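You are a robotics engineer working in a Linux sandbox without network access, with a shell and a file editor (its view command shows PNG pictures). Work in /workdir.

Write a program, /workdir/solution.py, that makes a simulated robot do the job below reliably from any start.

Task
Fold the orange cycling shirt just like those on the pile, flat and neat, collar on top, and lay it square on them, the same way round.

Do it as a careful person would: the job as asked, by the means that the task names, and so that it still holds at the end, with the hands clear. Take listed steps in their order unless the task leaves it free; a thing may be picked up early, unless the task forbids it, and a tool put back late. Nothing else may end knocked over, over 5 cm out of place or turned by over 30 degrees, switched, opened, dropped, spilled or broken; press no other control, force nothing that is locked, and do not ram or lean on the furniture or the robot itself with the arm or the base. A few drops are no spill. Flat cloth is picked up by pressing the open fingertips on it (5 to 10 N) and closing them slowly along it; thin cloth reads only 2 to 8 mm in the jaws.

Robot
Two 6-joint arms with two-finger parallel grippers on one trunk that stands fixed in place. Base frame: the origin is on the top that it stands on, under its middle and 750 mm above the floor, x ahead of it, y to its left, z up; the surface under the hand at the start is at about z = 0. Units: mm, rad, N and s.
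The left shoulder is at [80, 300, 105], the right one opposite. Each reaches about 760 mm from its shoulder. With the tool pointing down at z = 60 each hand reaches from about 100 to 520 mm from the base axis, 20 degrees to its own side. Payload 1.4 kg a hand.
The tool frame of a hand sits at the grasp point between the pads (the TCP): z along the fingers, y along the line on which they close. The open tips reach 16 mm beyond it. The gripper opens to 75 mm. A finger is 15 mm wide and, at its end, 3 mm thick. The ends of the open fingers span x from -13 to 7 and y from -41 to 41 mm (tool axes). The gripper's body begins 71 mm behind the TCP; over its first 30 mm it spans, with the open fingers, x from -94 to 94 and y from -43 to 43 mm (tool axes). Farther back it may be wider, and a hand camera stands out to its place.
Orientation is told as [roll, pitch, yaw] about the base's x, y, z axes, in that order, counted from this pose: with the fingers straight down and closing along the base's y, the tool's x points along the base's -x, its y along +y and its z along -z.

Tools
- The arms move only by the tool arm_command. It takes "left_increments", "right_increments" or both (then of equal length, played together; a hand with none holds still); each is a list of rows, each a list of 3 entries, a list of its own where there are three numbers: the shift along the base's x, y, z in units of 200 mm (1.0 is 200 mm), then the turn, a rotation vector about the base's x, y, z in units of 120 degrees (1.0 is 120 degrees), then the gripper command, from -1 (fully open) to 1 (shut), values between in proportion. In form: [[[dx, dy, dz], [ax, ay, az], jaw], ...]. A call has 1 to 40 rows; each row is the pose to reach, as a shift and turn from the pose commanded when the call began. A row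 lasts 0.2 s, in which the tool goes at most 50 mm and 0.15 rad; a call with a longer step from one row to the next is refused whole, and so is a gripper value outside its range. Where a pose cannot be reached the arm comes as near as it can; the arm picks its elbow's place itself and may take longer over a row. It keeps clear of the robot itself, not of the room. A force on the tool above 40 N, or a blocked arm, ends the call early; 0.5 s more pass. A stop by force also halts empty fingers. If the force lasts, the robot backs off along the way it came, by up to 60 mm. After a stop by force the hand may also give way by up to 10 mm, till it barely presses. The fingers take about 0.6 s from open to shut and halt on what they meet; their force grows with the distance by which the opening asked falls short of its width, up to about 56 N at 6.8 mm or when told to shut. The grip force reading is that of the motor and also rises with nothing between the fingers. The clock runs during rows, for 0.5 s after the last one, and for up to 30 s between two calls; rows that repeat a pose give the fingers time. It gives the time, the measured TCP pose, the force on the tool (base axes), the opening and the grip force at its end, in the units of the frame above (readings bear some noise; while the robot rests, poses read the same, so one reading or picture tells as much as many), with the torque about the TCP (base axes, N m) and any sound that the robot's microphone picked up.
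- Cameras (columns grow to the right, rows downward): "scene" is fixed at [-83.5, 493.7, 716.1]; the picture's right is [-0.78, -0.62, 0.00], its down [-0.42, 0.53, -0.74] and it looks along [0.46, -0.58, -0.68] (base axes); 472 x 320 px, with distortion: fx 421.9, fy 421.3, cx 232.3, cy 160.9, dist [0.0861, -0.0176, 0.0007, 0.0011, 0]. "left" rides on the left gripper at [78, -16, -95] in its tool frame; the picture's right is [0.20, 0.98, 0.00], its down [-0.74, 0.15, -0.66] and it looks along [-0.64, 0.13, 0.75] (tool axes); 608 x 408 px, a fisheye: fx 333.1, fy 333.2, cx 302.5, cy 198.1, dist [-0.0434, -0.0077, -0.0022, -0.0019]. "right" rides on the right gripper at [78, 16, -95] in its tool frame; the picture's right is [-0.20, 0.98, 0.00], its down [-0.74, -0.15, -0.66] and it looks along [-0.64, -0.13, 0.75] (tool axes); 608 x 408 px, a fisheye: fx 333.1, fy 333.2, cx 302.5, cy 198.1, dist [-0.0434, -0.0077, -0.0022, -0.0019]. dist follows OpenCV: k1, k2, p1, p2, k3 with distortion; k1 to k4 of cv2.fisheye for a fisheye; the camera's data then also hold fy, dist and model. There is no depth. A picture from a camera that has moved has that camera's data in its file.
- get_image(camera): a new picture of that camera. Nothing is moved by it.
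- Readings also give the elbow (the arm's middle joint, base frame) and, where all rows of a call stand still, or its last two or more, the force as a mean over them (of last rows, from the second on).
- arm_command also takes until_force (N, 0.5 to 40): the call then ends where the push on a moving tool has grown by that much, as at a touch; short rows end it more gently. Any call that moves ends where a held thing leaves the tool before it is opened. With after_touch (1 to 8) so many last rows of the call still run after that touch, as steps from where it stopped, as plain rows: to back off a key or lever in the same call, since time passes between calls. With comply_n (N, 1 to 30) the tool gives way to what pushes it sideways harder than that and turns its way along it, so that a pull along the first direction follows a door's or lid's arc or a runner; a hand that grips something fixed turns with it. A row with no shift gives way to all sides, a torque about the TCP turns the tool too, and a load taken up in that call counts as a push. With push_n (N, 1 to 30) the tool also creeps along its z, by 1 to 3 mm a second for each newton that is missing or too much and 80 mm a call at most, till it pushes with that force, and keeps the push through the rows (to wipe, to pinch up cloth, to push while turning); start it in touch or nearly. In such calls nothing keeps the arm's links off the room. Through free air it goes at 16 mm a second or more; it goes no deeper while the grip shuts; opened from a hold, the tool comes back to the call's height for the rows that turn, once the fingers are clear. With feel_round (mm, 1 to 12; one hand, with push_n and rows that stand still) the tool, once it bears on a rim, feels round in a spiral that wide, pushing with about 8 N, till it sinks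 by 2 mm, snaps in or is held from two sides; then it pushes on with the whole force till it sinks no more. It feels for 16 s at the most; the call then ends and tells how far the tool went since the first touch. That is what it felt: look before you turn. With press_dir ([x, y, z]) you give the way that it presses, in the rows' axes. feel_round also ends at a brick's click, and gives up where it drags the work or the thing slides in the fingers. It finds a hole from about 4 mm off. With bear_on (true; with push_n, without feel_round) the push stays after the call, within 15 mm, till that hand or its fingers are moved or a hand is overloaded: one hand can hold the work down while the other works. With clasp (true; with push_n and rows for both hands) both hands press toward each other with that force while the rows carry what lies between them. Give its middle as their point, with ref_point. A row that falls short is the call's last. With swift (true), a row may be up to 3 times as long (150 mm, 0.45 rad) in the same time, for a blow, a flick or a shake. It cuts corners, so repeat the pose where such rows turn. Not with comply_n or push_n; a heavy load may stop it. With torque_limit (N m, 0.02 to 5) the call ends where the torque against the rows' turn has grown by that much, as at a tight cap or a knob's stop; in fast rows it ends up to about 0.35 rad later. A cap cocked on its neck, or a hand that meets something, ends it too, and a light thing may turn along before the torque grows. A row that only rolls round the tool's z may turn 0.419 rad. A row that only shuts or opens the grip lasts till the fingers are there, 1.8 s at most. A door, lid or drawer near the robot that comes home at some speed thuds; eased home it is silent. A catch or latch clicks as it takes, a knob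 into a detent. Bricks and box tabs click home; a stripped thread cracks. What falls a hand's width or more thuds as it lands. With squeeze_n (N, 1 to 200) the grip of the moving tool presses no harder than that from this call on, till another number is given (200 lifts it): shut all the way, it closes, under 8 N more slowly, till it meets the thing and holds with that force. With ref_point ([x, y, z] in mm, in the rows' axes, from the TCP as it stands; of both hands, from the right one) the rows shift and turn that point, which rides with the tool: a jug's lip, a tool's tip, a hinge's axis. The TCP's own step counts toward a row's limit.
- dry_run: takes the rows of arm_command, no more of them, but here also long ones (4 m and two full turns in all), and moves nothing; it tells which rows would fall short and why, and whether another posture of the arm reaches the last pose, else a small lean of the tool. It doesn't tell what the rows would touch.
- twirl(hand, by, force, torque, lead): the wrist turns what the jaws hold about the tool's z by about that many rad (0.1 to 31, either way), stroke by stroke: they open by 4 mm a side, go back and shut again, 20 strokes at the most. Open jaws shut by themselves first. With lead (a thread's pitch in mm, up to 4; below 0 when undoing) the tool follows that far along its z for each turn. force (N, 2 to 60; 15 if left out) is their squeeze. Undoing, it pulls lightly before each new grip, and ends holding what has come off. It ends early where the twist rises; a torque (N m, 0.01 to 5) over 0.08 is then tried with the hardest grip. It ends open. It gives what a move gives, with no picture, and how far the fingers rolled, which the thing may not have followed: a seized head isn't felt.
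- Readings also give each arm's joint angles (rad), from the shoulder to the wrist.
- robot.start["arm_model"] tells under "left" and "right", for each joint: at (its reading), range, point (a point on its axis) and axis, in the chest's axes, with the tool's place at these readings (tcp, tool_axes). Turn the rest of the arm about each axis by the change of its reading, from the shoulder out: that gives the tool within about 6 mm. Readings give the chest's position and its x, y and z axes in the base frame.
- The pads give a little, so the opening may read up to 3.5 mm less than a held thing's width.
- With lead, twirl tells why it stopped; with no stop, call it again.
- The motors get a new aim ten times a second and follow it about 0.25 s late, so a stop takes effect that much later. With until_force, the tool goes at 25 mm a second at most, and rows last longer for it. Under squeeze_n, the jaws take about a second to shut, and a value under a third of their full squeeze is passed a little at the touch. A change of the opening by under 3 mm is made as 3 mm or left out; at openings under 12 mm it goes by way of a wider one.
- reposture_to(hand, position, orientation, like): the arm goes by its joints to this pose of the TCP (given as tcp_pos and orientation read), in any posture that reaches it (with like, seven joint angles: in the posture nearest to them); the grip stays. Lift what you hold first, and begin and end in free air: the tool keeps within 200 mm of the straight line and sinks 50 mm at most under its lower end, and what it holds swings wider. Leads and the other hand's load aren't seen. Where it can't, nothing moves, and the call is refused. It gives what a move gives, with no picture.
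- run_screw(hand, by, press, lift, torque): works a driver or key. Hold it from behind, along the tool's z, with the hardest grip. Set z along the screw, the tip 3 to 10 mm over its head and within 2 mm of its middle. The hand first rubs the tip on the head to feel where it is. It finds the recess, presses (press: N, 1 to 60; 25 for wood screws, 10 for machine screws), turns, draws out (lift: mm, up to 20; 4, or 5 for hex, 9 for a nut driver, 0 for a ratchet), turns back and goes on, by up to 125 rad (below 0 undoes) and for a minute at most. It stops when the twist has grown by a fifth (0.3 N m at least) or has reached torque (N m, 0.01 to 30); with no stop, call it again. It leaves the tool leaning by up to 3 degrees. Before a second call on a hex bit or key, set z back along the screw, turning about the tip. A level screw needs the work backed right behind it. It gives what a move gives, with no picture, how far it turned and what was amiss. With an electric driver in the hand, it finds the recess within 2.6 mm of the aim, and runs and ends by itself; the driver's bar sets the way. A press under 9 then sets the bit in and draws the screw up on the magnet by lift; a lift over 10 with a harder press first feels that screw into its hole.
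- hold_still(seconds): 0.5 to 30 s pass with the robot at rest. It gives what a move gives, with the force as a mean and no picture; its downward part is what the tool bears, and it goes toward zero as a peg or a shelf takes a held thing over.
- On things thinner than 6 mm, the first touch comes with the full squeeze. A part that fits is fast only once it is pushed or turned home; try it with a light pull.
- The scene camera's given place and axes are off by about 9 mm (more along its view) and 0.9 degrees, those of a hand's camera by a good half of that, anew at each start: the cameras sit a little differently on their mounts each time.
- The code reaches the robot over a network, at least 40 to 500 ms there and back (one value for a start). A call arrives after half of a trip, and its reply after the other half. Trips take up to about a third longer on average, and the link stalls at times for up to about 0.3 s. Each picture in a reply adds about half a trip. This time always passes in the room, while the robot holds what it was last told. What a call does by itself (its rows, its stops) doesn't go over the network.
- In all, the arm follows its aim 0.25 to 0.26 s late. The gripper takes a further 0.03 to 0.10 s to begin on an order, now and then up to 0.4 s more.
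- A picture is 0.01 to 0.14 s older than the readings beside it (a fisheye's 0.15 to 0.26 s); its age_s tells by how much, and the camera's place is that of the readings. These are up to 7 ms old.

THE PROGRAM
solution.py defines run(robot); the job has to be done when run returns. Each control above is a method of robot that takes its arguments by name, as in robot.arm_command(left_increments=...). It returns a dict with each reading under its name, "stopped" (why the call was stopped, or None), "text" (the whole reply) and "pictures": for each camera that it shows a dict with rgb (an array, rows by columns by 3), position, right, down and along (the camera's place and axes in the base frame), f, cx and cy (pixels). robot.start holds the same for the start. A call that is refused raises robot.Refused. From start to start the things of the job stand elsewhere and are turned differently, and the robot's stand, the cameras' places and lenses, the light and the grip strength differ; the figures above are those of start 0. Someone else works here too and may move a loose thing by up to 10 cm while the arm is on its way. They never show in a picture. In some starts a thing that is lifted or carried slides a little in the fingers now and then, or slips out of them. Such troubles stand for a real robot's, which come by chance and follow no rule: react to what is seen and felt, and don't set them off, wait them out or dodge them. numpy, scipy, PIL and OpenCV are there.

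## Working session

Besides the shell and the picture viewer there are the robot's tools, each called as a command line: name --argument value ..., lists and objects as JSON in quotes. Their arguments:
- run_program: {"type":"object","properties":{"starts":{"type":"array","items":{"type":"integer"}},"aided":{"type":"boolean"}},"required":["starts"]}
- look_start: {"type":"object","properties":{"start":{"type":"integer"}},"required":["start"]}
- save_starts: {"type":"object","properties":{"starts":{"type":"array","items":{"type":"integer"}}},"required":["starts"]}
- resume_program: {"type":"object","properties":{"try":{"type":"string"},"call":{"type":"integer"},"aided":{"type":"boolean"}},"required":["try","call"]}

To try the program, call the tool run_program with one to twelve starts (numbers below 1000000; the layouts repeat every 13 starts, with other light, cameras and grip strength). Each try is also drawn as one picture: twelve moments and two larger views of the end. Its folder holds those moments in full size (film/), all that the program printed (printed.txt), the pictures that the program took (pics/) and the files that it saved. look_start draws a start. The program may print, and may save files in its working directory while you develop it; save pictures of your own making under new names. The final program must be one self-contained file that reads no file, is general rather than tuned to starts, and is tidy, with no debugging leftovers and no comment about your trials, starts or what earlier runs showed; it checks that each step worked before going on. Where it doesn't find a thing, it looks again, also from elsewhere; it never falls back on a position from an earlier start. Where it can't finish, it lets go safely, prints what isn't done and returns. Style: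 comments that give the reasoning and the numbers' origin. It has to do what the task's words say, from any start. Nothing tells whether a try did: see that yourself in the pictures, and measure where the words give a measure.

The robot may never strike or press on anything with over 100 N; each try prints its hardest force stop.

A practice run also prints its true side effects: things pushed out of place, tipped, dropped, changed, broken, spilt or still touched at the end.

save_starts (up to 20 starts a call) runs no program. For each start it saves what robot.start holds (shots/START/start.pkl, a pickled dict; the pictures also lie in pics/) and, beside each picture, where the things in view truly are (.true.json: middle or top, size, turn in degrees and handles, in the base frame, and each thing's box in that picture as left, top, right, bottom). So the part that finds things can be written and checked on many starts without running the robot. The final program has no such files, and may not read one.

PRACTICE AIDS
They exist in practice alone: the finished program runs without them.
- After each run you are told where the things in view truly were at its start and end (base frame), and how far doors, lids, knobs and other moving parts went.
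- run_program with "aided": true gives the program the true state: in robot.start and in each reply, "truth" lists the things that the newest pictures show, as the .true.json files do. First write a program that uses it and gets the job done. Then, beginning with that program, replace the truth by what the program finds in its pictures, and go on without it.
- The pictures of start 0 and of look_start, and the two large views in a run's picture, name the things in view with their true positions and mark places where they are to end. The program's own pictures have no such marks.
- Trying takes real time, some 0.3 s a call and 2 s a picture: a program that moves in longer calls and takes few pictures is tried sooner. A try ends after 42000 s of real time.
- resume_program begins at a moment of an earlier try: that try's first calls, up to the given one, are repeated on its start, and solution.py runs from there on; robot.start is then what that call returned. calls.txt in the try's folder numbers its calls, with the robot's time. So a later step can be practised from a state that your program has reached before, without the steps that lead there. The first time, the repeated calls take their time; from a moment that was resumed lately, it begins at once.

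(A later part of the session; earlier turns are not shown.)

```bash
cd /workdir; sed -n 1,420p src/d_job.py
```

```text
# ---------------------------------------------------------------- handling cloth

P = dict(vh=76, wide=8, apex=0.58, bulge=15, swing=(0.15, 0.4, 0.65, 0.88), sleeve_iron=20, push=10, slide_push=8,
         hem_land=5, hem_open=30, hem_in=17, hem_inset=19, hem_z=16, hem_iron=24, hem_apex=0.6,
         two_open=44, two_in=8, two_inset=23, two_z=24, two_iron=16, two_apex=0.8, two_slack=45, turn_at=35,
         fold_open=44, fold_in=8, fold_inset=23, tilt=0.13, lay_slope=0.85, lay_back=10, lay_short=33, drop=12, lay_iron=16, lay_step=18,
         spread=2, aim_u=-7, push_z=5)

RING = np.array([toward(a) for a in np.arange(0, 6.2, 0.5)])
ONE_PLY = 1.55      # mm; a doubled ply reads 1.3 in the jaws, the shirt's two plies 2.4 or more


def arc(start, end, headings, height, z_end, shares, bulge=(0, 0)):
    """Goals that turn a flap over. Cloth does not stretch, so the tips must stay inside the half
    circle about the crease."""
    return [aim_at(start + (end - start) * f + np.sin(np.pi * f) * np.asarray(bulge),
                   10 + (z_end - 10) * f + (height - (10 + z_end) / 2) * np.sin(np.pi * f)**0.8,
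                   headings[0] + (headings[1] - headings[0]) * f) for f in (*shares, 1.0)]


def mirror(point, a, b):
    d = unit(np.subtract(b, a))
    return 2 * (a + d * ((np.asarray(point) - a) @ d)) - point


def part(ways, first, last=None):
    return {arm: postures[first:last] for arm, postures in ways.items()}


def step_of(ways, i):
    return {arm: way[i] for arm, way in ways.items()}


def level(shifts):
    return np.pad(np.atleast_2d(shifts), ((0, 0), (0, 1)))


def amend(ways, i, shifts):
    for arm, q in shifted(step_of(ways, i), level(shifts)).items():
        ways[arm][i] = q


def pressing(postures, newtons):
    return {arm: arm.pressed(q, newtons) for arm, q in postures.items()}


def hover(grips, opening):
    """Brings the open fingertips 55 mm over their grips. Of two hands, the one that is high
    over the work goes first."""
    over = shifted(grips, [0, 0, 55], True)
    high = shifted(over, [0, 0, 55])
    for arm in sorted(grips, key=lambda arm: -arm.tip()[0][2]):
        arm.travel(high[arm], opening=opening)
    if move(through(over), 40, opening):
        raise Trouble("a hand could not get down to the table")
    note("hover", *grips)


def set_down(grips):
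    """Lowers the fingertips till they touch. Returns by how much each is higher than planned."""
    depths = [[0, 0, arm.tip(q)[0][2] - arm.lowest(q) - 4] for arm, q in grips.items()]
    move(through(shifted(grips, depths, True)), 16, touching=True)
    return [[0, 0, arm.tip()[0][2] - arm.tip(q)[0][2]] for arm, q in grips.items()]


def pinch(grips, opening):
    """Presses the hovering fingertips on the cloth, closes them slowly and lifts a little.
    Tells whether each hand has more than one ply."""
    touch = shifted(grips, set_down(grips), True)
    rows = through(*(pressing(touch, P['push'] + 0.6 * (-1)**i) for i in range(15)))
    move(rows, 16, [opening] * 2 + list(np.linspace(opening, 0, 13)[1:]) + [0], touching=True)
    note("shut", *grips)
    move(through(shifted(grips, [0, 0, 24], True)), 14, 0)
    note("pinched", *grips)
    return holding(grips, ONE_PLY)


def holding(arms, least=0.5):
    return all(arm.read("finger_gap") > least for arm in arms)


def aimed(arms):
    return {arm: arm.aimed_posture() for arm in arms}


def rise(arms):
    """Up to 120 mm at least, from where a quick move clears the pile; two hands also draw apart."""
    now = aimed(arms)
    tips = np.array([arm.tip(q)[0] for arm, q in now.items()])
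    up = np.outer(np.maximum(45, 120 - tips[:, 2]), [0, 0, 1])
    move(through(shifted(now, up / 2), shifted(now, up + (tips - tips.mean(0)) * [0.25, 0.25, 0])), 35)


def let_go(arms, forward=(0, 0), opening=30, iron=0):
    """Opens while moving on by `forward` (one for all hands, or one each), so that no finger rakes
    the flap back, strokes it flat for another `iron` mm and rises."""
    now, forward = aimed(arms), level(forward)
    clear = forward + iron * np.array([unit(f) for f in forward])
    steps = [shifted(now, by) for by in (forward / 2, forward, clear, clear + [0, 0, 14])]
    move(through(*steps), 15, [opening / 2] + [opening] * 3)
    rise(arms)


def carry(ways, step, first=1, last=None, swift=False):
    """Moves held cloth along a part of the ways. Where a hand loses it, the hands go back the way
    they came, which lays the cloth as it was, and let go. Tells whether they got through."""
    arm = next(iter(ways))
    for _ in range(3):
        stopped = move(part(ways, first, last), step, 0, swift=swift)
        if not stopped and holding(ways):
            return True
        first += int(np.argmin([np.linalg.norm(arm.tip(q)[0] - arm.tip()[0]) for q in ways[arm][first:last]]))
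        note("stopped", stopped, first)
        if not holding(ways):
            break
    if any(holding([arm]) for arm in ways):
        move({arm: way[first:0:-1] + [shifted({arm: way[0]}, [0, 0, 12])[arm]] for arm, way in ways.items()}, 25, 0)
        # If that way is barred too, the cloth is let down where it hangs.
        move(through(shifted(aimed(ways), [0, 0, min(0, 75 - arm.tip()[0][2])])), 25, 0)
    let_go(ways)
    return False


def displacement(arm, expected, z, centre, radius):
    """How far the cloth's edges round `centre` lie from the expected ones, as a hovering hand's own
    camera sees them, or None if they are not there at all."""
    seen = arm.picture().edges_near(centre, radius, z)[::3]
    if len(seen) < 12:
        note("inplace", arm.hand, len(seen))
        return None
    tree = cKDTree(expected)
    # The small second term keeps the shift along a straight edge, which cannot be seen, at zero.
    fit = least_squares(lambda d: np.r_[tree.query(seen - d + 100)[0], 0.3 * (d - 100)], [100.0, 100.0], loss="cauchy", f_scale=4, diff_step=0.01)
    note("inplace", arm.hand, len(seen), fit.x - 100, float(np.median(fit.fun[:-2])))
    return fit.x - 100 if np.median(fit.fun[:-2]) < 5 and np.linalg.norm(fit.x - 100) < 28 else None


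def end_grips(outline, frame, depth, inset):
    """Where the hands pinch the end of this outline that lies ahead in the frame, the left one
    first: so deep in from that end, and so far from its corners if that leaves them room."""
    local = frame.local(outline)
    across = local[local[:, 0] > local[:, 0].max() - 60, 1]
    middle, half = (across.max() + across.min()) / 2, max(np.ptp(across) / 2 - inset, 62)
    note("corners", float(middle), float(half))
    return frame.world([(end_at(local, v, 1) - depth, v) for v in (middle + half, middle - half)]), half


def jaw_turn(arm, places, angles):
    """By how much the jaws must be turned off these bearings to pinch at these places. They have to be
    level, so a far hand can only lean about the line on which they close, and only with its wrist
    outward. It reaches 455 mm upright and, with that line across its reach, 85 mm more."""
    needed = np.arcsin(np.clip((arm.reach(places) - 460) / 85, 0, 1))
    off = arm.side * wrap(angles - bearing((places - arm.base).T))
    return arm.side * np.where(needed > 0, np.clip(needed - off, 0, np.pi / 2), 0)


# ---------------------------------------------------------------- making room

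def placed(shape, origins, angles):
    """The shape's points for each of these origins and angles; a shape for each will do too."""
    c, s = np.cos(angles)[:, None], np.sin(angles)[:, None]
    shape = np.asarray(shape, float)
    return origins[:, None] + np.stack([c * shape[..., 0] - s * shape[..., 1], s * shape[..., 0] + c * shape[..., 1]], -1)


def candidates(xs, ys, degrees):
    x, y, a = (g.ravel() for g in np.meshgrid(xs, ys, np.radians(degrees)))
    return np.c_[x, y], a


def only(frame):
    return frame.origin[None], np.array([frame.angle])


def rim(length, width):
    corners = box(length, width)
    return along_line(np.vstack([corners, corners[:1]]), 45)


def walked(frame, steps, share=1.0):
    """Where the strip is after a share of these steps: the u at which it is pressed, the u about
    which it turns, how far it is drawn along and by how much it turns."""
    _, pivot, far, by = steps.T
    by = share * by
    ahead = share * far * np.sinc(by / 2 / np.pi) * toward(frame.angle + by / 2)
    return frame.origin + (np.outer(frame.axes[0], pivot) + ahead - pivot * toward(frame.angle + by)).T, frame.angle + by


def best_step(frame, kinds, outcomes, cost):
    """The first of the one or two steps of these kinds that lead where `cost` is least, their own
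    effort included, or None if it is best to stay."""
    plans = [(cost(*only(frame))[0], None)]
    ends, turns, efforts = outcomes(frame)
    for kind, end, angle, effort, left in zip(kinds, ends, turns, efforts, cost(ends, turns)):
        if np.isfinite(effort):
            then_ends, then_turns, then = outcomes(Frame(end, angle))
            plans.append((effort + min(left, 12 + (then + cost(then_ends, then_turns)).min()), kind))
    note("steps", float(plans[0][0]), float(min(p[0] for p in plans)))
    return min(plans, key=lambda p: p[0])[1]


def pushed(pile, origins, angles, pushes, share=1.0, gap=0.0):
    """Where the pile and the fingertips are after a share of these pushes (bearing in the pile's frame,
    length, curvature). The fingers slip along its side, so it only goes ahead and in curves, like a cart."""
    way, far, bend = pushes.T
    by = share * far * bend
    chord = share * far * np.sinc(by / 2 / np.pi)
    origins = placed(np.c_[chord, 0 * chord][:, None], origins, angles + way + by / 2)[:, 0]
    # Friction resists a curve with the force times 6000 mm^2 (between the values for a slab that bears
    # evenly and at its corners) times the curvature; the fingertips stand that far off the middle.
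    depth = np.where(np.abs(np.cos(way)) > 0.5, pile.length, pile.width) / 2 + 10 + gap
    return origins, angles + by, placed(np.c_[-depth, -6000 * bend][:, None], origins, angles + way + by)[:, 0]


class Job:
    def __init__(self, robot):
        self.robot = robot
        left, right = self.arms = [Arm(robot, hand) for hand in HANDS]
        left.other, right.other = right, left
        self.last = self.frame = self.shirt = self.pile = self.table = self.outline = self.packet = self.home = self.end = None
        self.doubted = False

    # ------------------------------------------------------------ choosing arms

    def alone(self, arm):
        arm.other.park()
        self.last = arm
        return arm

    def one_hand(self, ways, level=1):
        """The postures of the arm that goes one of these ways with least strain."""
        plans = [plan({arm: way}, level) for arm in self.arms for way in ways
                 if max(arm.reach(goal[0][:2]) for goal in way) < 700]
        postures, cost = min(plans, key=lambda p: p[1] - 3 * (self.last in p[0]), default=(None, np.inf))
        if cost > 60:
            raise Trouble("the cloth is out of reach")
        note("plan", postures, cost)
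        self.alone(*postures)
        return postures

    def two_hands(self, ways):
        """Both arms' postures for two ways side by side, the left one first."""
        postures, cost = plan(dict(zip(self.arms, ways)))
        note("plan", postures, cost)
        if cost > 75:
            raise Trouble("the cloth is out of the two hands' reach")
        return postures

    def strain(self, u, origins, angles, far=490, near=220):
        """By how many mm two hands side by side, at this u in each of these frames, are outside the zone
        where they hardly need to lean: not too far, nor too near their own bases, the other arm's base or
        the mast, and with the right arm not swung outward."""
        grips = np.moveaxis(placed([(u, 70), (u, -70)], origins, angles), 1, 0)
        x, y = (grips[1] - self.arms[1].base).T
        excess = [-y - 0.1 * x]
        for arm, grip in zip(self.arms, grips):
            excess += [arm.reach(grip) - far, near - arm.reach(grip), near - 30 - arm.other.reach(grip), near - 50 - np.hypot(*grip.T)]
        return np.linalg.norm(np.maximum(excess, 0), axis=0)

    def post_distance(self, points):
        """Distance from the mast or the nearer arm's base, which are all about 35 mm in radius."""
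        return np.min([np.hypot(*points.T).T] + [arm.reach(points) for arm in self.arms], axis=0)

    # ------------------------------------------------------------ looking

    def look(self, region, side=0):
        arm = min(self.arms, key=lambda arm: arm.reach(region.mean(0)) - 120 * (arm is self.last))
        return self.alone(arm).look(region, side)

    def find_shirt(self, hint):
        """A view of the flat shirt and its rough frame, from over the hint or else from elsewhere."""
        for middle in [hint] + [(350, y) for y in (0, -280, 280)]:
            view = self.look(middle + 250 * RING)
            points = view.shirt_outline(2.5)
            if len(points) > 200:
                frame, misfit = find_flat_shirt(points)
                note("found", len(points), float(misfit))
                if misfit < 25:
                    return view, frame
        raise Trouble("the orange shirt was not found")

    def survey(self):
        """Measures the flat shirt, and by it the arms' errors, then the pile and the table."""
        views = [View(self.robot.start["pictures"][arm.hand], arm) for arm in self.arms]
        seen = np.vstack([view.shirt_outline(2.5) for view in views])
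        hint = np.clip(np.median(seen, axis=0), [330, -260], [430, 260]) if len(seen) else np.array([350.0, 0])
        for _ in range(3):
            view, frame = self.find_shirt(hint)
            views.append(view)
            outline = frame.world(along_line(Shirt().outline, 60))
            for arm in (view.arm, view.arm.other):
                self.alone(arm)
                if arm is not view.arm:
                    views.append(arm.look(outline))
                first = np.sign(arm.posture()[5])
                # One view from low down, with the wrist as it is when it pinches.
                middle = frame.world([200, 0]) - arm.base
                out = np.clip((np.linalg.norm(middle) - 420) / 400, 0, 0.6)
                arm.travel(np.array([-arm.side * bearing(middle), 0.1 + out, 1.5 - out, 1.43, np.pi / 2, 0]))
                views.append(arm.picture())
                views.append(arm.look(outline, -first))
            self.frame, self.shirt, misfit = calibrate(views, frame)
            note("calibrated", self, misfit)
            if misfit < 2:
                break
            # The views disagree, as they do if someone has moved the shirt in between.
            views = []
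            for arm in self.arms:
                arm.offsets, arm.mount = np.zeros((2, 6))
        else:
            raise Trouble("the orange shirt does not lie flat and still")
        self.find_pile(views)
        self.table = Table(views, self.pile)
        note("table", self)

    def find_pile(self, views):
        """Looks where the views hint at a pile, then all over the table, and adds its views to them."""
        places, tried = [(300, y) for y in (0, 250, -250, 480, -480)] + [(500, y) for y in (200, -200)], []
        for _ in range(10):
            hints = [np.median(view.on_plane(rays, 30), axis=0) for view in views[::-1] if view.shut
                     for rays, _ in pile_edges(view) if len(rays) > 100]
            fresh = [np.array(p, float) for p in hints + places if p[0] > 120 and min(arm.reach(p) for arm in self.arms) < 560
                     and all(np.linalg.norm(p - old) > 60 for old in tried)]
            if not fresh:
                break
            tried.append(fresh[0])
            views.append(self.look(fresh[0] + 190 * RING))
            rays = pile_edge(views[-1], 30)
            if rays is not None:
                middle = fit_packet(views[-1].on_plane(rays, 30))[0].origin
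                views.append(self.last.look(middle + 170 * RING, -np.sign(self.last.posture()[5])))
                other = pile_edge(views[-1], 30)
                if other is not None:
                    height = pile_height(views[-2:], (rays, other), self.shirt)
                    self.pile = Packet(*fit_packet(views[-1].on_plane(other, height - 10))[:3], height)
                    for arm in self.arms:
                        arm.pile = self.pile
                    note("pile", self)
                    return
        raise Trouble("the pile of folded shirts was not found")

    def watch_pile(self):
        for radius in (170, 280):
            view = self.look(self.pile.frame.origin + radius * RING)
            rays = pile_edge(view, self.pile.height - 10)
            if rays is not None:
                self.pile.frame = fit_packet(view.on_plane(rays, self.pile.height - 10))[0]
                note("pile", self, view)
                return
        raise Trouble("the pile is no longer to be seen")

    def see_shirt(self, region, z):
        """Finds the whole outline of the orange cloth, if need be from elsewhere."""
        side, middle = 0, region.mean(0)
        for wider in (1, 1.2, 1.6):
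            view = self.look(middle + wider * (region - middle), side)
            edge = view.shirt_edge()
            if edge is not None:
                self.outline = view.on_plane(edge[0][edge[1]], z)
                if edge[1].mean() > 0.8 or wider > 1.5:
                    return view
                middle = (self.outline.min(0) + self.outline.max(0)) / 2
                region = region - region.mean(0) + middle
            side = -np.sign(self.last.posture()[5])
        raise Trouble("the orange shirt is no longer to be seen")

    def watch(self, folded=(), end=None):
        """Looks at the shirt from above and brings its frame and its far end, expected at `end`, up to
        date. The marks are the edges that folding leaves in place: collar, mid-end and any unfolded side."""
        shirt, wide, end = self.shirt, 150 if len(folded) == 2 else 260, end or self.shirt.length
        view = self.see_shirt(self.frame.world([(u, v) for u in np.linspace(-30, end + 30, 4) for v in (-wide, 0, wide)]), 4 if end > 250 else 7)
        marks = [along_line(np.vstack([shirt.half[3::-1], shirt.half[1:4] * [1, -1]]), 3), along_line([(end, -60), (end, 60)], 6)]
        marks += [along_line(shirt.half[4:] * [1, side], 25) for side in (1, -1) if side not in folded]
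        self.frame, share = follow(self.frame, np.vstack(marks), self.outline)
        if len(folded) == 2:
            self.frame = self.frame.moved([end_at(self.frame.local(self.outline), 0, -1), 0])
        self.end = self.frame.local(self.outline)[:, 0].max()
        note("watch", self, view, share)

    def watch_packet(self):
        packet = self.packet
        view = self.see_shirt(packet.frame.origin + 170 * RING, packet.height + 9)
        self.packet = fit_box(self.outline, packet.frame)
        self.packet.height = packet.height
        note("packet", self, view)

    # ------------------------------------------------------------ folding

    def take(self, ways, opening, expected, z=4, shares=(1, 0.5)):
        """Pinches the cloth at the start of the ways, or else leaves it and says so. Each hand first
        makes up for what its camera and its readings show it to be off."""
        grips = step_of(ways, 0)
        hover(grips, opening)
        shifts = [displacement(arm, expected, z, arm.tip()[0][:2], 120) for arm in grips]
        # Someone may have moved the cloth. If a fresh look has just confirmed its place, that counts.
        self.doubted = all(shift is None for shift in shifts) and not self.doubted
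        if self.doubted:
            rise(ways)
            return False
        shifts = np.array([(0 if shift is None else shift) + limit((arm.tip(q)[0] - arm.tip()[0])[:2], 10)
                           for shift, (arm, q) in zip(shifts, grips.items())])
        ways.update({arm: [q] + ways[arm][1:] for arm, q in shifted(grips, level(shifts), True).items()})
        for i, share in enumerate(shares, 1):
            amend(ways, i, share * shifts)
        grips = step_of(ways, 0)
        move(through(shifted(grips, [0, 0, 32], True)), 30)
        if not pinch(grips, opening):
            move(through(shifted(grips, [0, 0, 12])), 14)
            let_go(ways, opening=opening)
            return False
        return True

    def fold_sleeve(self, side, attempt):
        """Pinches a sleeve by its cuff and swings it, and the shirt's side with it, over the back."""
        f, cuff = self.frame, self.shirt.cuff * [1, side]
        inward = -side * normal(unit(cuff[1] - cuff[0]))
        crease = np.array([(0, side * (self.pile.width / 2 + P['wide'])), (self.shirt.length, side * P['vh'])])
        held = cuff.mean(0) + 20 * inward + (0, 0, 14, -14)[attempt] * unit(cuff[1] - cuff[0])
```

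```bash
cd /workdir; sed -n 420,740p src/d_job.py
```

```text
        held = cuff.mean(0) + 20 * inward + (0, 0, 14, -14)[attempt] * unit(cuff[1] - cuff[0])
        outward = mirror(held + inward, *crease) - mirror(held, *crease)
        target = mirror(held, *crease) + 22 * outward
        heading = f.angle + bearing(inward)
        way = arc(f.world(held), f.world(target), (heading, heading + wrap(bearing(-outward) - bearing(inward))),
                  P['apex'] * np.linalg.norm(target - held) / 2, 14, P['swing'], P['bulge'] * f.axes[0])
        ways = self.one_hand([[aim_at(f.world(held), 2, heading)] + way])
        if not (self.take(ways, 30, f.world(along_line(self.shirt.outline, 1))) and carry(ways, 125, 1, -1, True) and carry(ways, 20, len(way))):
            return False
        note("laid", *ways)
        let_go(ways, -15 * outward @ f.axes, 24, P['sleeve_iron'])
        return True

    def slide(self, paths, z, firsts):
        """Slides the cloth with two fingertips pressed on it, through the frames of one of these paths,
        with the jaws at one of the angles `firsts` to them."""
        ways = [[aim_at(f.origin, z, f.angle + first) for f in path] for path in paths for first in firsts]
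        ways = self.one_hand(ways, 9)
        (arm, way), = ways.items()
        hover({arm: way[0]}, 74)
        higher = set_down({arm: way[0]})
        steps = [shifted({arm: q}, higher, True) for q in way]
        move(through(*(pressing(step, P['slide_push']) for step in steps[:1] + steps)), 16, touching=True)
        note("laid", arm)
        # The soft wrist trails its aim; making up for that at the end brings the load to its goal.
        tip, tool = arm.tip()
        wanted, wanted_tool = arm.tip(steps[-1][arm])
        heading = 2 * bearing(wanted_tool[:, 1]) - bearing(tool[:, 1])
        beyond = solve({arm: (wanted + at(limit((wanted - tip)[:2], 25), 0), heading, wanted_tool[:, 2])}, steps[-1], True)[0]
        move(through(pressing(beyond, P['slide_push'])), 10, touching=True)
        here = {arm: arm.posture()}
        move(through(pressing(here, P['slide_push'] / 2), shifted(here, [0, 0, 25]), shifted(here, [0, 0, 110])), 30)

    def strip_strain(self, origins, angles):
        """`strain` for folding up a strip whose collar lies so, from its hem to where the hands let go at last."""
        hem = self.shirt.length - P['hem_in']
        askew = sum(np.abs(jaw_turn(arm, placed([(hem, arm.side * 70)], origins, angles)[:, 0], angles)) for arm in self.arms)
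        return self.strain(hem, origins, angles, 510) + 25 * askew + self.strain(120, origins, angles, 525, 190)

    def walk_strip(self):
        """Takes a step toward a free place where both hands reach both ends of the strip, if that is
        worth it. Slid by its middle it would buckle, so it is swung and drawn by one end at a time,
        about the place where the table's friction lets it turn of itself."""
        f, length = self.frame, self.shirt.length
        edge = rim(length + 10, 185) + [length / 2 - 8, 0]
        kinds = np.array([(press, pivot, np.sign(press - pivot) * far, by) for press, pivot in ((120, 350), (310, 78))
                          for far in range(0, 161, 20) for by in np.radians(np.arange(-45, 46, 5))])

        def outcomes(frame):
            fine = np.min([arm.reach(frame.world(kinds[:, :1] * [1, 0])) for arm in self.arms], axis=0) < 490
            for share in (0.35, 0.7, 1):
                ends, turns = walked(frame, kinds, share)
                points = placed(edge, ends, turns)
                fine &= (self.table.margin(points).min(1) > 0) & (self.pile.distance(points).min(1) > 25)
                fine &= self.post_distance(points).min(1) > 55
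            return ends, turns, np.where(fine, 28 + 0.04 * np.abs(kinds[:, 2]) + 20 * np.abs(kinds[:, 3]), np.inf)

        def cost(origins, angles):
            return self.strip_strain(origins, angles) + np.maximum(50 - self.pile.distance(placed(edge, origins, angles)).min(1), 0)

        kind = best_step(f, kinds, outcomes, cost)
        if kind is None:
            return False
        path = [Frame(*(x[0] for x in walked(f, kind[None], share))) for share in np.linspace(0, 1, 5)]
        note("goal", kind * [1, 1, 1, 57.3], path[-1].origin, float(np.degrees(path[-1].angle)))
        self.slide([[frame.moved([kind[0], 0]) for frame in path]], 4, (0, 0.5, -0.5, np.pi / 2))
        self.frame = path[-1]
        return True

    def fold_across(self, crease, k):
        """Pinches the strip's far end by its corners and turns it over a crease at this u. A slide may
        leave the strip bent, so the part to be taken and the part it lands on are measured each for itself."""
        opening, thick = P[k + '_open'], k == 'two'
        u = self.frame.local(self.outline)[:, 0]
        near = square_up(self.outline[np.abs(u - (2 * crease - u.max())) < 105], self.frame)
        far = square_up(self.outline[u > u.max() - 180], self.frame)
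        helds, half = end_grips(self.outline, far, P[k + '_in'], P[k + '_inset'])
        note("strip", near.origin, float(np.degrees(near.angle)), *near.seen(far), float(u.max()), [int(np.degrees(jaw_turn(a, h, far.angle))) for a, h in zip(self.arms, helds)])
        ways = []
        for arm, held in zip(self.arms, helds):
            askew = float(jaw_turn(arm, held, far.angle))
            target = near.world([2 * crease - near.local(held)[0] + thick * P['two_slack'], arm.side * half])
            lean = thick * -0.25 * arm.side * far.axes[1]
            way = arc(held, target, (far.angle + askew, near.angle - askew), P[k + '_apex'] * np.linalg.norm(target - held) / 2, P[k + '_z'], (0.12, 0.35, 0.6, 0.85))
            ways.append([aim_at(held, 2, far.angle + askew, lean - thick * P['tilt'] * far.axes[0])] + [aim_at(tip, tip[2], heading, lean) for tip, heading, _ in way])
        ways = self.two_hands(ways)
        if not (self.take(ways, opening, self.outline, 4 + 3 * thick, [1] * 5) and carry(ways, 20)):
            return False
        note("laid", *ways)
        let_go(ways, -16 * near.axes[0], 34 if thick else 18, P[k + '_iron'])
        return True

    # ------------------------------------------------------------ stacking

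    def lay_strain(self, origins, angles):
        """`strain` over a pile that stands so, from where the hanging shirt touches it to where the hands let go."""
        half = self.pile.length / 2
        return self.strain(half - 15, origins, angles, 510) + self.strain(-half - 10, origins, angles, 500, 185)

    def best_push(self, cost, shirt=None):
        """The push that best brings the pile toward a place that `cost` finds good, clear of the shirt,
        or None if the pile is best left alone."""
        pile = self.pile
        kinds = np.array(list(itertools.product(np.arange(4) * np.pi / 2, np.r_[30:120:15, 120:400:30], np.arange(-3, 3.1, 1) / 1000)))

        def outcomes(frame):
            fine = np.ones(len(kinds), bool)
            for share, gap in ((0, 30), (0.5, 0), (1, 0)):
                ends, turns, tips = pushed(pile, frame.origin[None], np.full(len(kinds), frame.angle), kinds, share, gap)
                fine &= np.abs(np.min([arm.reach(tips) for arm in self.arms], axis=0) - 375) < 165
                corners = placed(box(pile.length, pile.width), ends, turns)
                fine &= self.table.margin(corners).min(1) > 10 * (share > 0) - 10
                if shirt:
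                    fine &= (shirt.distance(corners).min(1) > 25) & (shirt.distance(ends) > pile.width / 2 + 25) & (shirt.distance(tips) > 60)
            return ends, turns, np.where(fine, 8 + 0.04 * kinds[:, 1] + 1500 * np.abs(kinds[:, 2]), np.inf)

        return best_step(pile.frame, kinds, outcomes, cost)

    def push_pile(self, kind):
        """Pushes the pile by its lowest shirt's edge. The fingertips must stay under the bulge of that edge
        and yet off the table, so they feel for the table first and are set right in height every 70 mm."""
        pile, start = self.pile, only(self.pile.frame)
        way, frames = [], []
        for share, gap in [(0, 30), (0, 12)] + [(s, 0) for s in np.linspace(0, 1, int(np.ceil(kind[1] / 70)) + 1)[1:]]:
            (end,), (angle,), (tip,) = pushed(pile, *start, kind[None], share, gap)
            ahead = toward(angle + kind[0])
            way.append(aim_at(tip, 0, bearing(ahead) + np.pi / 2, 0.4 * ahead))
            frames.append(Frame(end, angle))
        note("goal", kind * [2 / np.pi, 1, 1000], end, float(np.degrees(wrap(angle))))
        ways = self.one_hand([way], len(way))
        (arm, postures), = ways.items()
        first = step_of(ways, 0)
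        hover(shifted(first, [0, 0, 25]), 74)
        move(through(pressing(shifted(first, set_down(first), True), 6)), 16, touching=True)
        height = np.clip(arm.lowest(), -10, 12) + P['push_z']
        move(through(shifted(first, [0, 0, height + 12], True)), 16)
        lift = height
        for q, frame in zip(postures[1:], frames[1:]):
            pile.frame = frame
            stopped = move(through(shifted({arm: q}, [0, 0, lift + arm.tip(q)[0][2] - arm.lowest(q)], True)), 18, touching=True)
            if stopped or np.linalg.norm((arm.tip()[0] - arm.tip(q)[0])[:2]) > 25:
                break
            note("pushing", float(height), float(arm.lowest()), float(lift))
            # A force from below tells that the tips scrape, whatever their height reads.
            lift += 3 if arm.read("wrist_force")[2] > 5 else np.clip(0.7 * (height - arm.lowest()), -4, 4)
        back = shifted({arm: arm.posture()}, at(-25 * ahead, 8))
        move(through(back, shifted(back, [0, 0, 110])), 30)

    def pile_in_reach(self):
        note('laystrain', self.lay_strain(*only(self.pile.frame)))
        return self.lay_strain(*only(self.pile.frame))[0] < P.get('lay_ok', 110)

    def draw_pile_near(self):
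        """Brings the pile within both hands' reach, if it is not."""
        for _ in range(5):
            self.watch_pile()
            kind = None if self.pile_in_reach() else self.best_push(self.lay_strain, self.packet)
            if kind is None:
                return
            self.home = self.home or self.pile.frame
            self.push_pile(kind)
        raise Trouble("the pile could not be brought within reach")

    def put_pile_back(self):
        """Pushes the pile home, following it by the shirt on top."""
        def away(origins, angles):
            return np.linalg.norm(origins - self.home.origin, axis=1) + 90 * np.abs(wrap(angles - self.home.angle))

        stacked, under = self.packet.height > 0, self.packet.frame.seen(self.pile.frame)
        for _ in range(5):
            kind = None if away(*only(self.pile.frame))[0] < 26 else self.best_push(away, None if stacked else self.packet)
            if kind is None:
                break
            self.push_pile(kind)
            if stacked:
                self.packet.frame = self.pile.frame
                self.watch_packet()
                self.pile.frame = self.packet.frame.moved(*under)
            else:
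                self.watch_pile()
        note("home", *self.home.seen(self.pile.frame))
        if away(*only(self.pile.frame))[0] > 70:
            raise Trouble("the pile is not back in its place")

    def turn_round(self):
        """Turns the folded shirt fold first to the robot, on a free place that both hands reach. Hanging
        from there and laid down away from the robot, it comes to lie the other side up, as the pile does."""
        packet = self.packet
        # A far pile will be drawn to the middle, on its own side; the shirt makes room for that.
        pile = self.pile.frame if self.pile_in_reach() else Frame([330, 90 * np.sign(self.pile.frame.origin[1])], 0)
        radius = np.hypot(packet.length, packet.width) / 2
        origins, angles = candidates(np.arange(250, 480, 10), np.arange(-300, 301, 10), np.arange(-30, 41, 5))
        room = np.minimum(self.table.margin(origins) + 10, self.pile.distance(origins, pile) - 20)
        cost = (self.strain(-packet.length / 2, origins, angles, 450, 250) + 5 * np.maximum(radius - room, 0)
                + 0.1 * np.linalg.norm(origins - packet.frame.origin, axis=1) + 30 * np.abs(wrap(angles - pile.angle)))
        goal = Frame(origins[np.argmin(cost)], angles[np.argmin(cost)] + np.pi)
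        note("goal", goal.origin, float(np.degrees(goal.angle)), float(cost.min()))
        least = wrap(goal.angle - packet.frame.angle)
        # It is pressed on its thick half, and drawn clear of the robot before it turns.
        paths = [[packet.frame.between(goal, min(1, 2 * s), swing * max(0, s - 0.14) / 0.86).moved([P['turn_at'], 0]) for s in np.linspace(0, 1, 8)]
                 for swing in (least, least - 2 * np.pi * np.sign(least)) if abs(swing) < 3.9]
        self.slide(paths, 6, (np.pi / 2, np.pi / 4, -np.pi / 4, 0))
        packet.frame = goal

    def lay_ways(self, aim):
        packet, height = self.packet, self.pile.height
        corners, half = end_grips(self.outline, packet.frame, P['fold_in'], P['fold_inset'])
        fold = Frame(corners.mean(0), bearing(corners[0] - corners[1]) - np.pi / 2)
        facing = np.sign(np.cos(fold.angle - aim.angle))
        swing = wrap(aim.angle - fold.angle + (facing < 0) * np.pi)
        hang, end = packet.length - P['lay_short'], packet.length / 2 - P['lay_short']
        top, first, lifted = height + hang + 28, end - hang - P['lay_back'], fold.moved([-0.3 * hang, 0])
        ways = []
        for side in (facing, -facing):
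            v = side * (half + P['spread'])
            way = [aim_at(fold.world([0, side * half]), packet.height - 1 + P['fold_open'] / 2 * P['tilt'], fold.angle, [-P['tilt'], -0.25 * side] @ fold.axes)]
            steps = [(fold.between(lifted, s**1.5, 0), packet.height + 20 + (top - packet.height - 20) * s) for s in (0.15, 0.55, 1)]
            steps += [(lifted.between(aim.moved([first, 0]), s, swing * s), top) for s in (0.33, 0.67, 1)]
            for s in (0.1, 0.35, 0.55, 0.75, 0.9, 1):
                z = height + P['drop'] + hang * (P['lay_slope'] * (1 - s) + (1 - P['lay_slope']) * np.sqrt(1 - s * s))
                steps.append((Frame(aim.world([first + (end - first) * s, 0]), fold.angle + swing), z))
            ways.append(way + [aim_at(f.world([0, v]), z, f.angle, -0.25 * side * f.axes[1]) for f, z in steps])
        return ways

    def lay(self, aim):
        """Lifts the folded shirt by the corners of its fold and lays it on the pile, in the frame `aim`."""
        packet = self.packet
        ways = self.two_hands(self.lay_ways(aim))
        if not (self.take(ways, P['fold_open'], self.outline, packet.height + 9, (1, 1, 0.5)) and carry(ways, 28, 1, 4) and carry(ways, 22, 4, 7)):
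            return False
        note("apex", *ways)
        if not carry(ways, P['lay_step'], 7):
            return False
        note("laid", *ways)
        let_go(ways, 16 * aim.axes[0], 34, P['lay_iron'])
        self.packet = Packet(aim, packet.length, packet.width, self.pile.height)
        return True

    def misfit(self):
        """By how much the shirt's edges miss the pile's at the most."""
        local, pile = self.pile.frame.local(self.outline), self.pile
        ends = [end_at(local, v, way) - way * pile.length / 2 for way in (-1, 1) for v in (-50, 50)]
        sides = [end_at(local[:, ::-1], u, way) - way * pile.width / 2 for way in (-1, 1) for u in (-70, 0, 80)]
        note("misfit", np.round(ends), np.round(sides), *self.pile.frame.seen(self.packet.frame))
        return np.abs(ends + sides).max()

    def stack(self):
        for _ in range(4):
            self.watch_packet()
            if self.lay(self.pile.frame.moved([P['aim_u'], 0])):
                break
            self.watch_pile()
        else:
            raise Trouble("the folded shirt could not be lifted")
        self.watch_packet()
        self.misfit()

    def fold_sides(self):
        folded = []
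        for side in (1, -1):
            for attempt in range(4):
                self.fold_sleeve(side, attempt)
                self.watch(folded + [side])
                if (side * self.frame.local(self.outline)[:, 1]).max() < self.pile.width / 2 + 50:
                    break
                self.watch(folded)
            else:
                raise Trouble("a sleeve could not be folded in")
            folded.append(side)

    def fold_up(self):
        """Folds the strip to the pile's length. The hem is turned up first and so ends inside the main
        fold; left loose, the side flaps would swing open when the shirt is lifted."""
        for _ in range(4):
            if not self.walk_strip():
                break
            self.watch((1, -1))
        fold = self.shirt.top + self.pile.length + 5
        for crease, k in (((self.shirt.length + fold + P['hem_land']) / 2, 'hem'), (fold, 'two')):
            for _ in range(4):
                self.watch((1, -1), crease if self.fold_across(crease, k) else self.end)
                if self.end < crease + 40:
                    break
            else:
                raise Trouble("the shirt could not be folded up")
        self.packet = fit_box(self.outline, self.frame.moved([100, 0]))
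        if self.packet.width > self.pile.width + 60:
            raise Trouble("the folds did not come out")

    def run(self):
        self.survey()
        self.fold_sides()
        self.fold_up()
        self.watch_pile()
        self.turn_round()
        self.draw_pile_near()
        self.stack()

    def tidy_up(self):
        for arm in self.arms:
            if arm.tip()[0][2] < 90:
                let_go([arm])
        if self.home:
            self.put_pile_back()
        for arm in self.arms:
            arm.park()


def run(robot):
    job = Job(robot)
    for step in (job.run, job.tidy_up):
        try:
            step()
        except Exception as trouble:
            note("trouble")
            print("Not done:", trouble)
```

```bash
cd /workdir; diff src/d_job.py old/src19/d_job.py
```

```text
6,9c6,8
<          hem_land=5, hem_open=30, hem_in=17, hem_inset=19, hem_z=16, hem_iron=24, hem_apex=0.6,
<          two_open=44, two_in=8, two_inset=23, two_z=24, two_iron=16, two_apex=0.8, two_slack=45, turn_at=35,
<          fold_open=44, fold_in=8, fold_inset=23, tilt=0.13, lay_slope=0.85, lay_back=10, lay_short=33, drop=12, lay_iron=16, lay_step=18,
<          spread=2, aim_u=-7, push_z=5)
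---
>          hem_apex=0.5, hem_open=30, hem_in=17, hem_inset=19, hem_short=36, hem_z=18, hem_iron=24, hem_step=35, hem_mirror=1,
>          fold_open=44, fold_in=8, fold_inset=26, tilt=0.13, lay_slope=0.85, lay_back=10, lay_short=33, drop=12, lay_iron=16, lay_step=18,
>          spread=2, aim_u=-7, push_z=7, pat_u=-30, pat_open=50, pat_z=8, pat_in=8)
63c62,63
<     depths = [[0, 0, arm.tip(q)[0][2] - arm.lowest(q) - 4] for arm, q in grips.items()]
---
>     # Leaning, the 20 mm wide tips touch with a corner.
>     depths = [[0, 0, 10 * abs(arm.tip(q)[1][2, 0]) - 4] for arm, q in grips.items()]
120,121d119
<         # If that way is barred too, the cloth is let down where it hangs.
<         move(through(shifted(aimed(ways), [0, 0, min(0, 75 - arm.tip()[0][2])])), 25, 0)
140,147c138,156
< def end_grips(outline, frame, depth, inset):
<     """Where the hands pinch the end of this outline that lies ahead in the frame, the left one
<     first: so deep in from that end, and so far from its corners if that leaves them room."""
<     local = frame.local(outline)
<     across = local[local[:, 0] > local[:, 0].max() - 60, 1]
<     middle, half = (across.max() + across.min()) / 2, max(np.ptp(across) / 2 - inset, 62)
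<     note("corners", float(middle), float(half))
<     return frame.world([(end_at(local, v, 1) - depth, v) for v in (middle + half, middle - half)]), half
---
> def trailed(arms, collar, outline):
>     """Where the strip's collar end has trailed to, as each hand's own camera sees it: a frame for
>     each hand, or None. `outline` is that end's edge, in the frame `collar` where it is expected."""
>     seen = [collar.local(arm.picture().edges_near(collar.world([-10, 0]), 170, 4))[::3] for arm in arms]
>     seen, tree = [points[points[:, 0] < 95] for points in seen], cKDTree(outline)
> 
>     def frames(x):
>         return [Frame(x[:2] + own, x[2]) for own in x[3:].reshape(2, 2)]
> 
>     def misfit(x):
>         # The strip swings about its hem, and the cameras disagree by a few mm only.
>         return np.r_[np.concatenate([tree.query(f.local(points))[0] for f, points in zip(frames(x), seen)]),
>                      0.1 * x[0], 0.2 * (x[1] + 400 * x[2]), 0.8 * x[3:]]
> 
>     fit = min((least_squares(lambda x: misfit(x - 100), 100 + np.r_[u, v, -v / 400, 0, 0, 0, 0], loss="cauchy", f_scale=4, diff_step=[0.01, 0.01, 5e-5] + [0.01] * 4,
>                              x_scale=[1, 1, 0.01, 1, 1, 1, 1], max_nfev=30) for u in (-15, 15) for v in (-25, 0, 25)), key=lambda fit: fit.cost)
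>     good = np.sum(fit.fun[:-6] < 4)
>     note("trailed", [len(points) for points in seen], good, fit.x - 100)
>     return [collar.moved(f.origin, f.angle) for f in frames(fit.x - 100)] if good > 25 and np.abs(fit.x[:2] - 100).max() < 55 else None
222c231
<         self.last = self.frame = self.shirt = self.pile = self.table = self.outline = self.packet = self.home = self.end = None
---
>         self.last = self.frame = self.shirt = self.pile = self.table = self.outline = self.packet = self.home = None
369,374c378,384
<     def watch(self, folded=(), end=None):
<         """Looks at the shirt from above and brings its frame and its far end, expected at `end`, up to
<         date. The marks are the edges that folding leaves in place: collar, mid-end and any unfolded side."""
<         shirt, wide, end = self.shirt, 150 if len(folded) == 2 else 260, end or self.shirt.length
<         view = self.see_shirt(self.frame.world([(u, v) for u in np.linspace(-30, end + 30, 4) for v in (-wide, 0, wide)]), 4 if end > 250 else 7)
<         marks = [along_line(np.vstack([shirt.half[3::-1], shirt.half[1:4] * [1, -1]]), 3), along_line([(end, -60), (end, 60)], 6)]
---
>     def watch(self, folded=()):
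>         """Looks at the shirt from above and brings its frame up to date. The marks are the edges that
>         folding leaves in place: collar, mid-hem and any unfolded side."""
>         shirt, wide = self.shirt, 150 if len(folded) == 2 else 260
>         view = self.see_shirt(self.frame.world([(u, v) for u in (-30, 120, 280, shirt.length + 20) for v in (-wide, 0, wide)]), 4)
>         marks = [along_line(np.vstack([shirt.half[3::-1], shirt.half[1:4] * [1, -1]]), 3),
>                  along_line([(shirt.length, -60), (shirt.length, 60)], 6)]
377,379d386
<         if len(folded) == 2:
<             self.frame = self.frame.moved([end_at(self.frame.local(self.outline), 0, -1), 0])
<         self.end = self.frame.local(self.outline)[:, 0].max()
398c405
<         self.doubted = all(shift is None for shift in shifts) and not self.doubted
---
>         self.doubted = any(shift is None for shift in shifts) and not self.doubted
453,455c460,465
<     def strip_strain(self, origins, angles):
<         """`strain` for folding up a strip whose collar lies so, from its hem to where the hands let go at last."""
<         hem = self.shirt.length - P['hem_in']
---
>     def hem_strain(self, origins, angles):
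>         """`strain` for folding a strip whose collar lies so, and how far the hands then best draw it
>         away from the robot between pinching its hem and folding."""
>         hem, pulls = self.shirt.length - P['hem_in'], np.arange(10, 111, 10)
>         later = [self.strain(hem + pull, origins, angles, 590) + self.strain(pull + P['hem_short'] - 20 - P['hem_iron'], origins, angles, 540, 190)
>                  + 0.05 * pull for pull in pulls]
457c467
<         return self.strain(hem, origins, angles, 510) + 25 * askew + self.strain(120, origins, angles, 525, 190)
---
>         return self.strain(hem, origins, angles, 510) + 25 * askew + np.min(later, axis=0), pulls[np.argmin(later, axis=0)]
478c488
<             return self.strip_strain(origins, angles) + np.maximum(50 - self.pile.distance(placed(edge, origins, angles)).min(1), 0)
---
>             return self.hem_strain(origins, angles)[0] + np.maximum(50 - self.pile.distance(placed(edge, origins, angles)).min(1), 0)
489,497c499,512
<     def fold_across(self, crease, k):
<         """Pinches the strip's far end by its corners and turns it over a crease at this u. A slide may
<         leave the strip bent, so the part to be taken and the part it lands on are measured each for itself."""
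<         opening, thick = P[k + '_open'], k == 'two'
<         u = self.frame.local(self.outline)[:, 0]
<         near = square_up(self.outline[np.abs(u - (2 * crease - u.max())) < 105], self.frame)
<         far = square_up(self.outline[u > u.max() - 180], self.frame)
<         helds, half = end_grips(self.outline, far, P[k + '_in'], P[k + '_inset'])
<         note("strip", near.origin, float(np.degrees(near.angle)), *near.seen(far), float(u.max()), [int(np.degrees(jaw_turn(a, h, far.angle))) for a, h in zip(self.arms, helds)])
---
>     def hem_ways(self):
>         """The hands' ways for the half fold, the collar's frame and how far it is drawn along. A slide
>         may leave the strip bent, so each end is measured for itself."""
>         u, length = self.frame.local(self.outline)[:, 0], self.shirt.length
>         collar = square_up(self.outline[u < 0.55 * length], self.frame)
>         collar = collar.moved([end_at(collar.local(self.outline), 0, -1), 0])
>         hem = square_up(self.outline[u > 0.55 * length], self.frame.moved([length - 20, 0]))
>         local = hem.local(self.outline)
>         left, right = side_lines(local[u > 0.55 * length])
>         half = max((left[1] - right[1]) / 2 - P['hem_inset'], 62)
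>         pull = self.hem_strain(*only(collar))[1][0]
>         helds = [hem.world([end_at(local, arm.side * half, 1) - P['hem_in'], arm.side * half]) for arm in self.arms]
>         far = collar.local(helds)[:, 0].mean()
>         note("strip", collar.origin, float(np.degrees(collar.angle)), *collar.seen(hem), float(half), pull, [int(np.degrees(jaw_turn(a, h, hem.angle))) for a, h in zip(self.arms, helds)])
500,506c515,541
<             askew = float(jaw_turn(arm, held, far.angle))
<             target = near.world([2 * crease - near.local(held)[0] + thick * P['two_slack'], arm.side * half])
<             lean = thick * -0.25 * arm.side * far.axes[1]
<             way = arc(held, target, (far.angle + askew, near.angle - askew), P[k + '_apex'] * np.linalg.norm(target - held) / 2, P[k + '_z'], (0.12, 0.35, 0.6, 0.85))
<             ways.append([aim_at(held, 2, far.angle + askew, lean - thick * P['tilt'] * far.axes[0])] + [aim_at(tip, tip[2], heading, lean) for tip, heading, _ in way])
<         ways = self.two_hands(ways)
<         if not (self.take(ways, opening, self.outline, 4 + 3 * thick, [1] * 5) and carry(ways, 20)):
---
>             askew = float(jaw_turn(arm, held, hem.angle))
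>             # Closing along the strip, the inner finger has itself drawn it on by half the opening.
>             own = hem.local(held)[0] - hem.local(helds)[:, 0].mean() + P['hem_open'] / 2 * (1 - np.cos(askew))
>             drawn, target = collar.world([(far + own + pull, arm.side * half), (pull - 5 + P['hem_short'], arm.side * half)])
>             headings = collar.angle + askew, collar.angle - P['hem_mirror'] * askew
>             ways.append([aim_at(held, 2, hem.angle + askew), aim_at(drawn - (pull - 3) * collar.axes[0], 24, headings[0]), aim_at(drawn, 22, headings[0])]
>                         + arc(drawn, target, headings, P['hem_apex'] * length / 2, P['hem_z'], (0.1, 0.3, 0.55, 0.8, 0.93)))
>         return ways, collar, pull - 5
> 
>     def fold_in_half(self):
>         """Pinches the hem by its corners, draws the strip straight and lays the hem on the shoulders."""
>         ways, collar, drawn = self.hem_ways()
>         ways, outline = self.two_hands(ways), collar.local(self.outline)
>         if not (self.take(ways, P['hem_open'], self.outline, 4, (1, 1, 1, 0.7, 0.4)) and carry(ways, 20, 1, 3)):
>             return False
>         self.frame = collar = collar.moved([drawn, 0])
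>         if not carry(ways, P['hem_step'], 3, 7):
>             return False
>         note("apex", *ways)
>         # Just short of the shoulders, the hands look where those have got to.
>         frames = trailed(self.arms, collar, outline[outline[:, 0] < 150])
>         if frames:
>             for i in (7, 8):
>                 tips = [arm.tip(ways[arm][i])[0][:2] for arm in self.arms]
>                 amend(ways, i, [f.world(collar.local(tip)) - tip for f, tip in zip(frames, tips)])
>             collar = frames[0]
>         if not carry(ways, 20, 7):
509c544,545
<         let_go(ways, -16 * near.axes[0], 34 if thick else 18, P[k + '_iron'])
---
>         let_go(ways, -15 * collar.axes[0], 18, P['hem_iron'])
>         self.packet = Packet(collar.moved([100, 0]), 0, 0)
523c559
<         kinds = np.array(list(itertools.product(np.arange(4) * np.pi / 2, np.r_[30:120:15, 120:400:30], np.arange(-3, 3.1, 1) / 1000)))
---
>         kinds = np.array(list(itertools.product(np.arange(4) * np.pi / 2, np.r_[20:120:20, 120:400:30], np.arange(-3, 3.1, 1) / 1000)))
539,540c575,576
<         """Pushes the pile by its lowest shirt's edge. The fingertips must stay under the bulge of that edge
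<         and yet off the table, so they feel for the table first and are set right in height every 70 mm."""
---
>         """Pushes the pile by its lowest shirt's edge. Joint friction puts the fingertips up to 10 mm
>         too high or low, by the way they go, so their height is set right after every 120 mm."""
543c579
<         for share, gap in [(0, 30), (0, 12)] + [(s, 0) for s in np.linspace(0, 1, int(np.ceil(kind[1] / 70)) + 1)[1:]]:
---
>         for share, gap in [(0, 30)] + [(s, 0) for s in np.linspace(0, 1, 2 * int(np.ceil(kind[1] / 120)) + 1)]:
546c582
<             way.append(aim_at(tip, 0, bearing(ahead) + np.pi / 2, 0.4 * ahead))
---
>             way.append(aim_at(tip, P['push_z'], bearing(ahead) + np.pi / 2, 0.4 * ahead))
548a585
>         pile.frame = frames[-1]
551,560c588,592
<         first = step_of(ways, 0)
<         hover(shifted(first, [0, 0, 25]), 74)
<         move(through(pressing(shifted(first, set_down(first), True), 6)), 16, touching=True)
<         height = np.clip(arm.lowest(), -10, 12) + P['push_z']
<         move(through(shifted(first, [0, 0, height + 12], True)), 16)
<         lift = height
<         for q, frame in zip(postures[1:], frames[1:]):
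<             pile.frame = frame
<             stopped = move(through(shifted({arm: q}, [0, 0, lift + arm.tip(q)[0][2] - arm.lowest(q)], True)), 18, touching=True)
<             if stopped or np.linalg.norm((arm.tip()[0] - arm.tip(q)[0])[:2]) > 25:
---
>         hover(shifted(step_of(ways, 0), [0, 0, 20]), 74)
>         lift = 0
>         for i in range(1, len(way), 2):
>             pile.frame = frames[i]
>             if move(through(*(shifted({arm: q}, [0, 0, lift], True) for q in postures[i - 1:i + 1])), 20, touching=True):
562,565c594,595
<             note("pushing", float(height), float(arm.lowest()), float(lift))
<             # A force from below tells that the tips scrape, whatever their height reads.
<             lift += 3 if arm.read("wrist_force")[2] > 5 else np.clip(0.7 * (height - arm.lowest()), -4, 4)
<         back = shifted({arm: arm.posture()}, at(-25 * ahead, 8))
---
>             lift = np.clip(lift + P['push_z'] - arm.tip()[0][2], -8, 8)
>         back = shifted(aimed(ways), at(-25 * ahead, 5))
590c620
<             kind = None if away(*only(self.pile.frame))[0] < 26 else self.best_push(away, None if stacked else self.packet)
---
>             kind = None if away(*only(self.pile.frame))[0] < 24 else self.best_push(away, None if stacked else self.packet)
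618,619c648
<         # It is pressed on its thick half, and drawn clear of the robot before it turns.
<         paths = [[packet.frame.between(goal, min(1, 2 * s), swing * max(0, s - 0.14) / 0.86).moved([P['turn_at'], 0]) for s in np.linspace(0, 1, 8)]
---
>         paths = [[packet.frame.between(goal, min(1, 1.5 * s), swing * s) for s in np.linspace(0, 1, 7)]
626c655,660
<         corners, half = end_grips(self.outline, packet.frame, P['fold_in'], P['fold_inset'])
---
>         local = packet.frame.local(self.outline)
>         near_end = local[local[:, 0] > packet.length / 2 - 60, 1]
>         middle, half = (near_end.max() + near_end.min()) / 2, max(np.ptp(near_end) / 2 - P['fold_inset'], 60)
>         corners = np.array([(end_at(local, v, 1) - P['fold_in'], v) for v in (middle + half, middle - half)])
>         note("corners", corners.ravel())
>         corners = packet.frame.world(corners)
665a700,713
>     def pat_sides(self):
>         """Hanging, the two halves shift sideways on each other. Both hands pat them flush with the pile."""
>         pile, f = self.pile, self.pile.frame
>         ways = self.two_hands([[aim_at(f.world([P['pat_u'], arm.side * (pile.width / 2 + 10 + gap)]), pile.height - P['pat_z'], f.angle)
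>                                 for gap in (34, -P['pat_in'])] for arm in self.arms])
>         apart = step_of(ways, 0)
>         hover(apart, P['pat_open'])
>         move(through(apart), 25)
>         # The hands are set right in height before they close in.
>         lifts = [[0, 0, np.clip(arm.tip(q)[0][2] - arm.tip()[0][2], -8, 8)] for arm, q in apart.items()]
>         move(through(shifted(step_of(ways, 1), lifts, True)), 10, touching=True)
>         note("laid", *ways)
>         move(through(shifted(apart, lifts), shifted(apart, [0, 0, 90])), 25)
> 
675c723,726
<         self.misfit()
---
>         if self.misfit() < 35:
>             self.pat_sides()
>             self.watch_packet()
>             self.misfit()
690,692c741
<     def fold_up(self):
<         """Folds the strip to the pile's length. The hem is turned up first and so ends inside the main
<         fold; left loose, the side flaps would swing open when the shirt is lifted."""
---
>     def fold_hem(self):
697,707c746,754
<         fold = self.shirt.top + self.pile.length + 5
<         for crease, k in (((self.shirt.length + fold + P['hem_land']) / 2, 'hem'), (fold, 'two')):
<             for _ in range(4):
<                 self.watch((1, -1), crease if self.fold_across(crease, k) else self.end)
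<                 if self.end < crease + 40:
<                     break
<             else:
<                 raise Trouble("the shirt could not be folded up")
<         self.packet = fit_box(self.outline, self.frame.moved([100, 0]))
<         if self.packet.width > self.pile.width + 60:
<             raise Trouble("the folds did not come out")
---
>         for _ in range(4):
>             if self.fold_in_half():
>                 break
>             self.watch((1, -1))
>         else:
>             raise Trouble("the hem could not be pinched")
>         self.watch_packet()
>         if self.packet.length > self.pile.length + 60 or self.packet.width > self.pile.width + 60:
>             raise Trouble("the half fold did not come out")
712c759
<         self.fold_up()
---
>         self.fold_hem()
```

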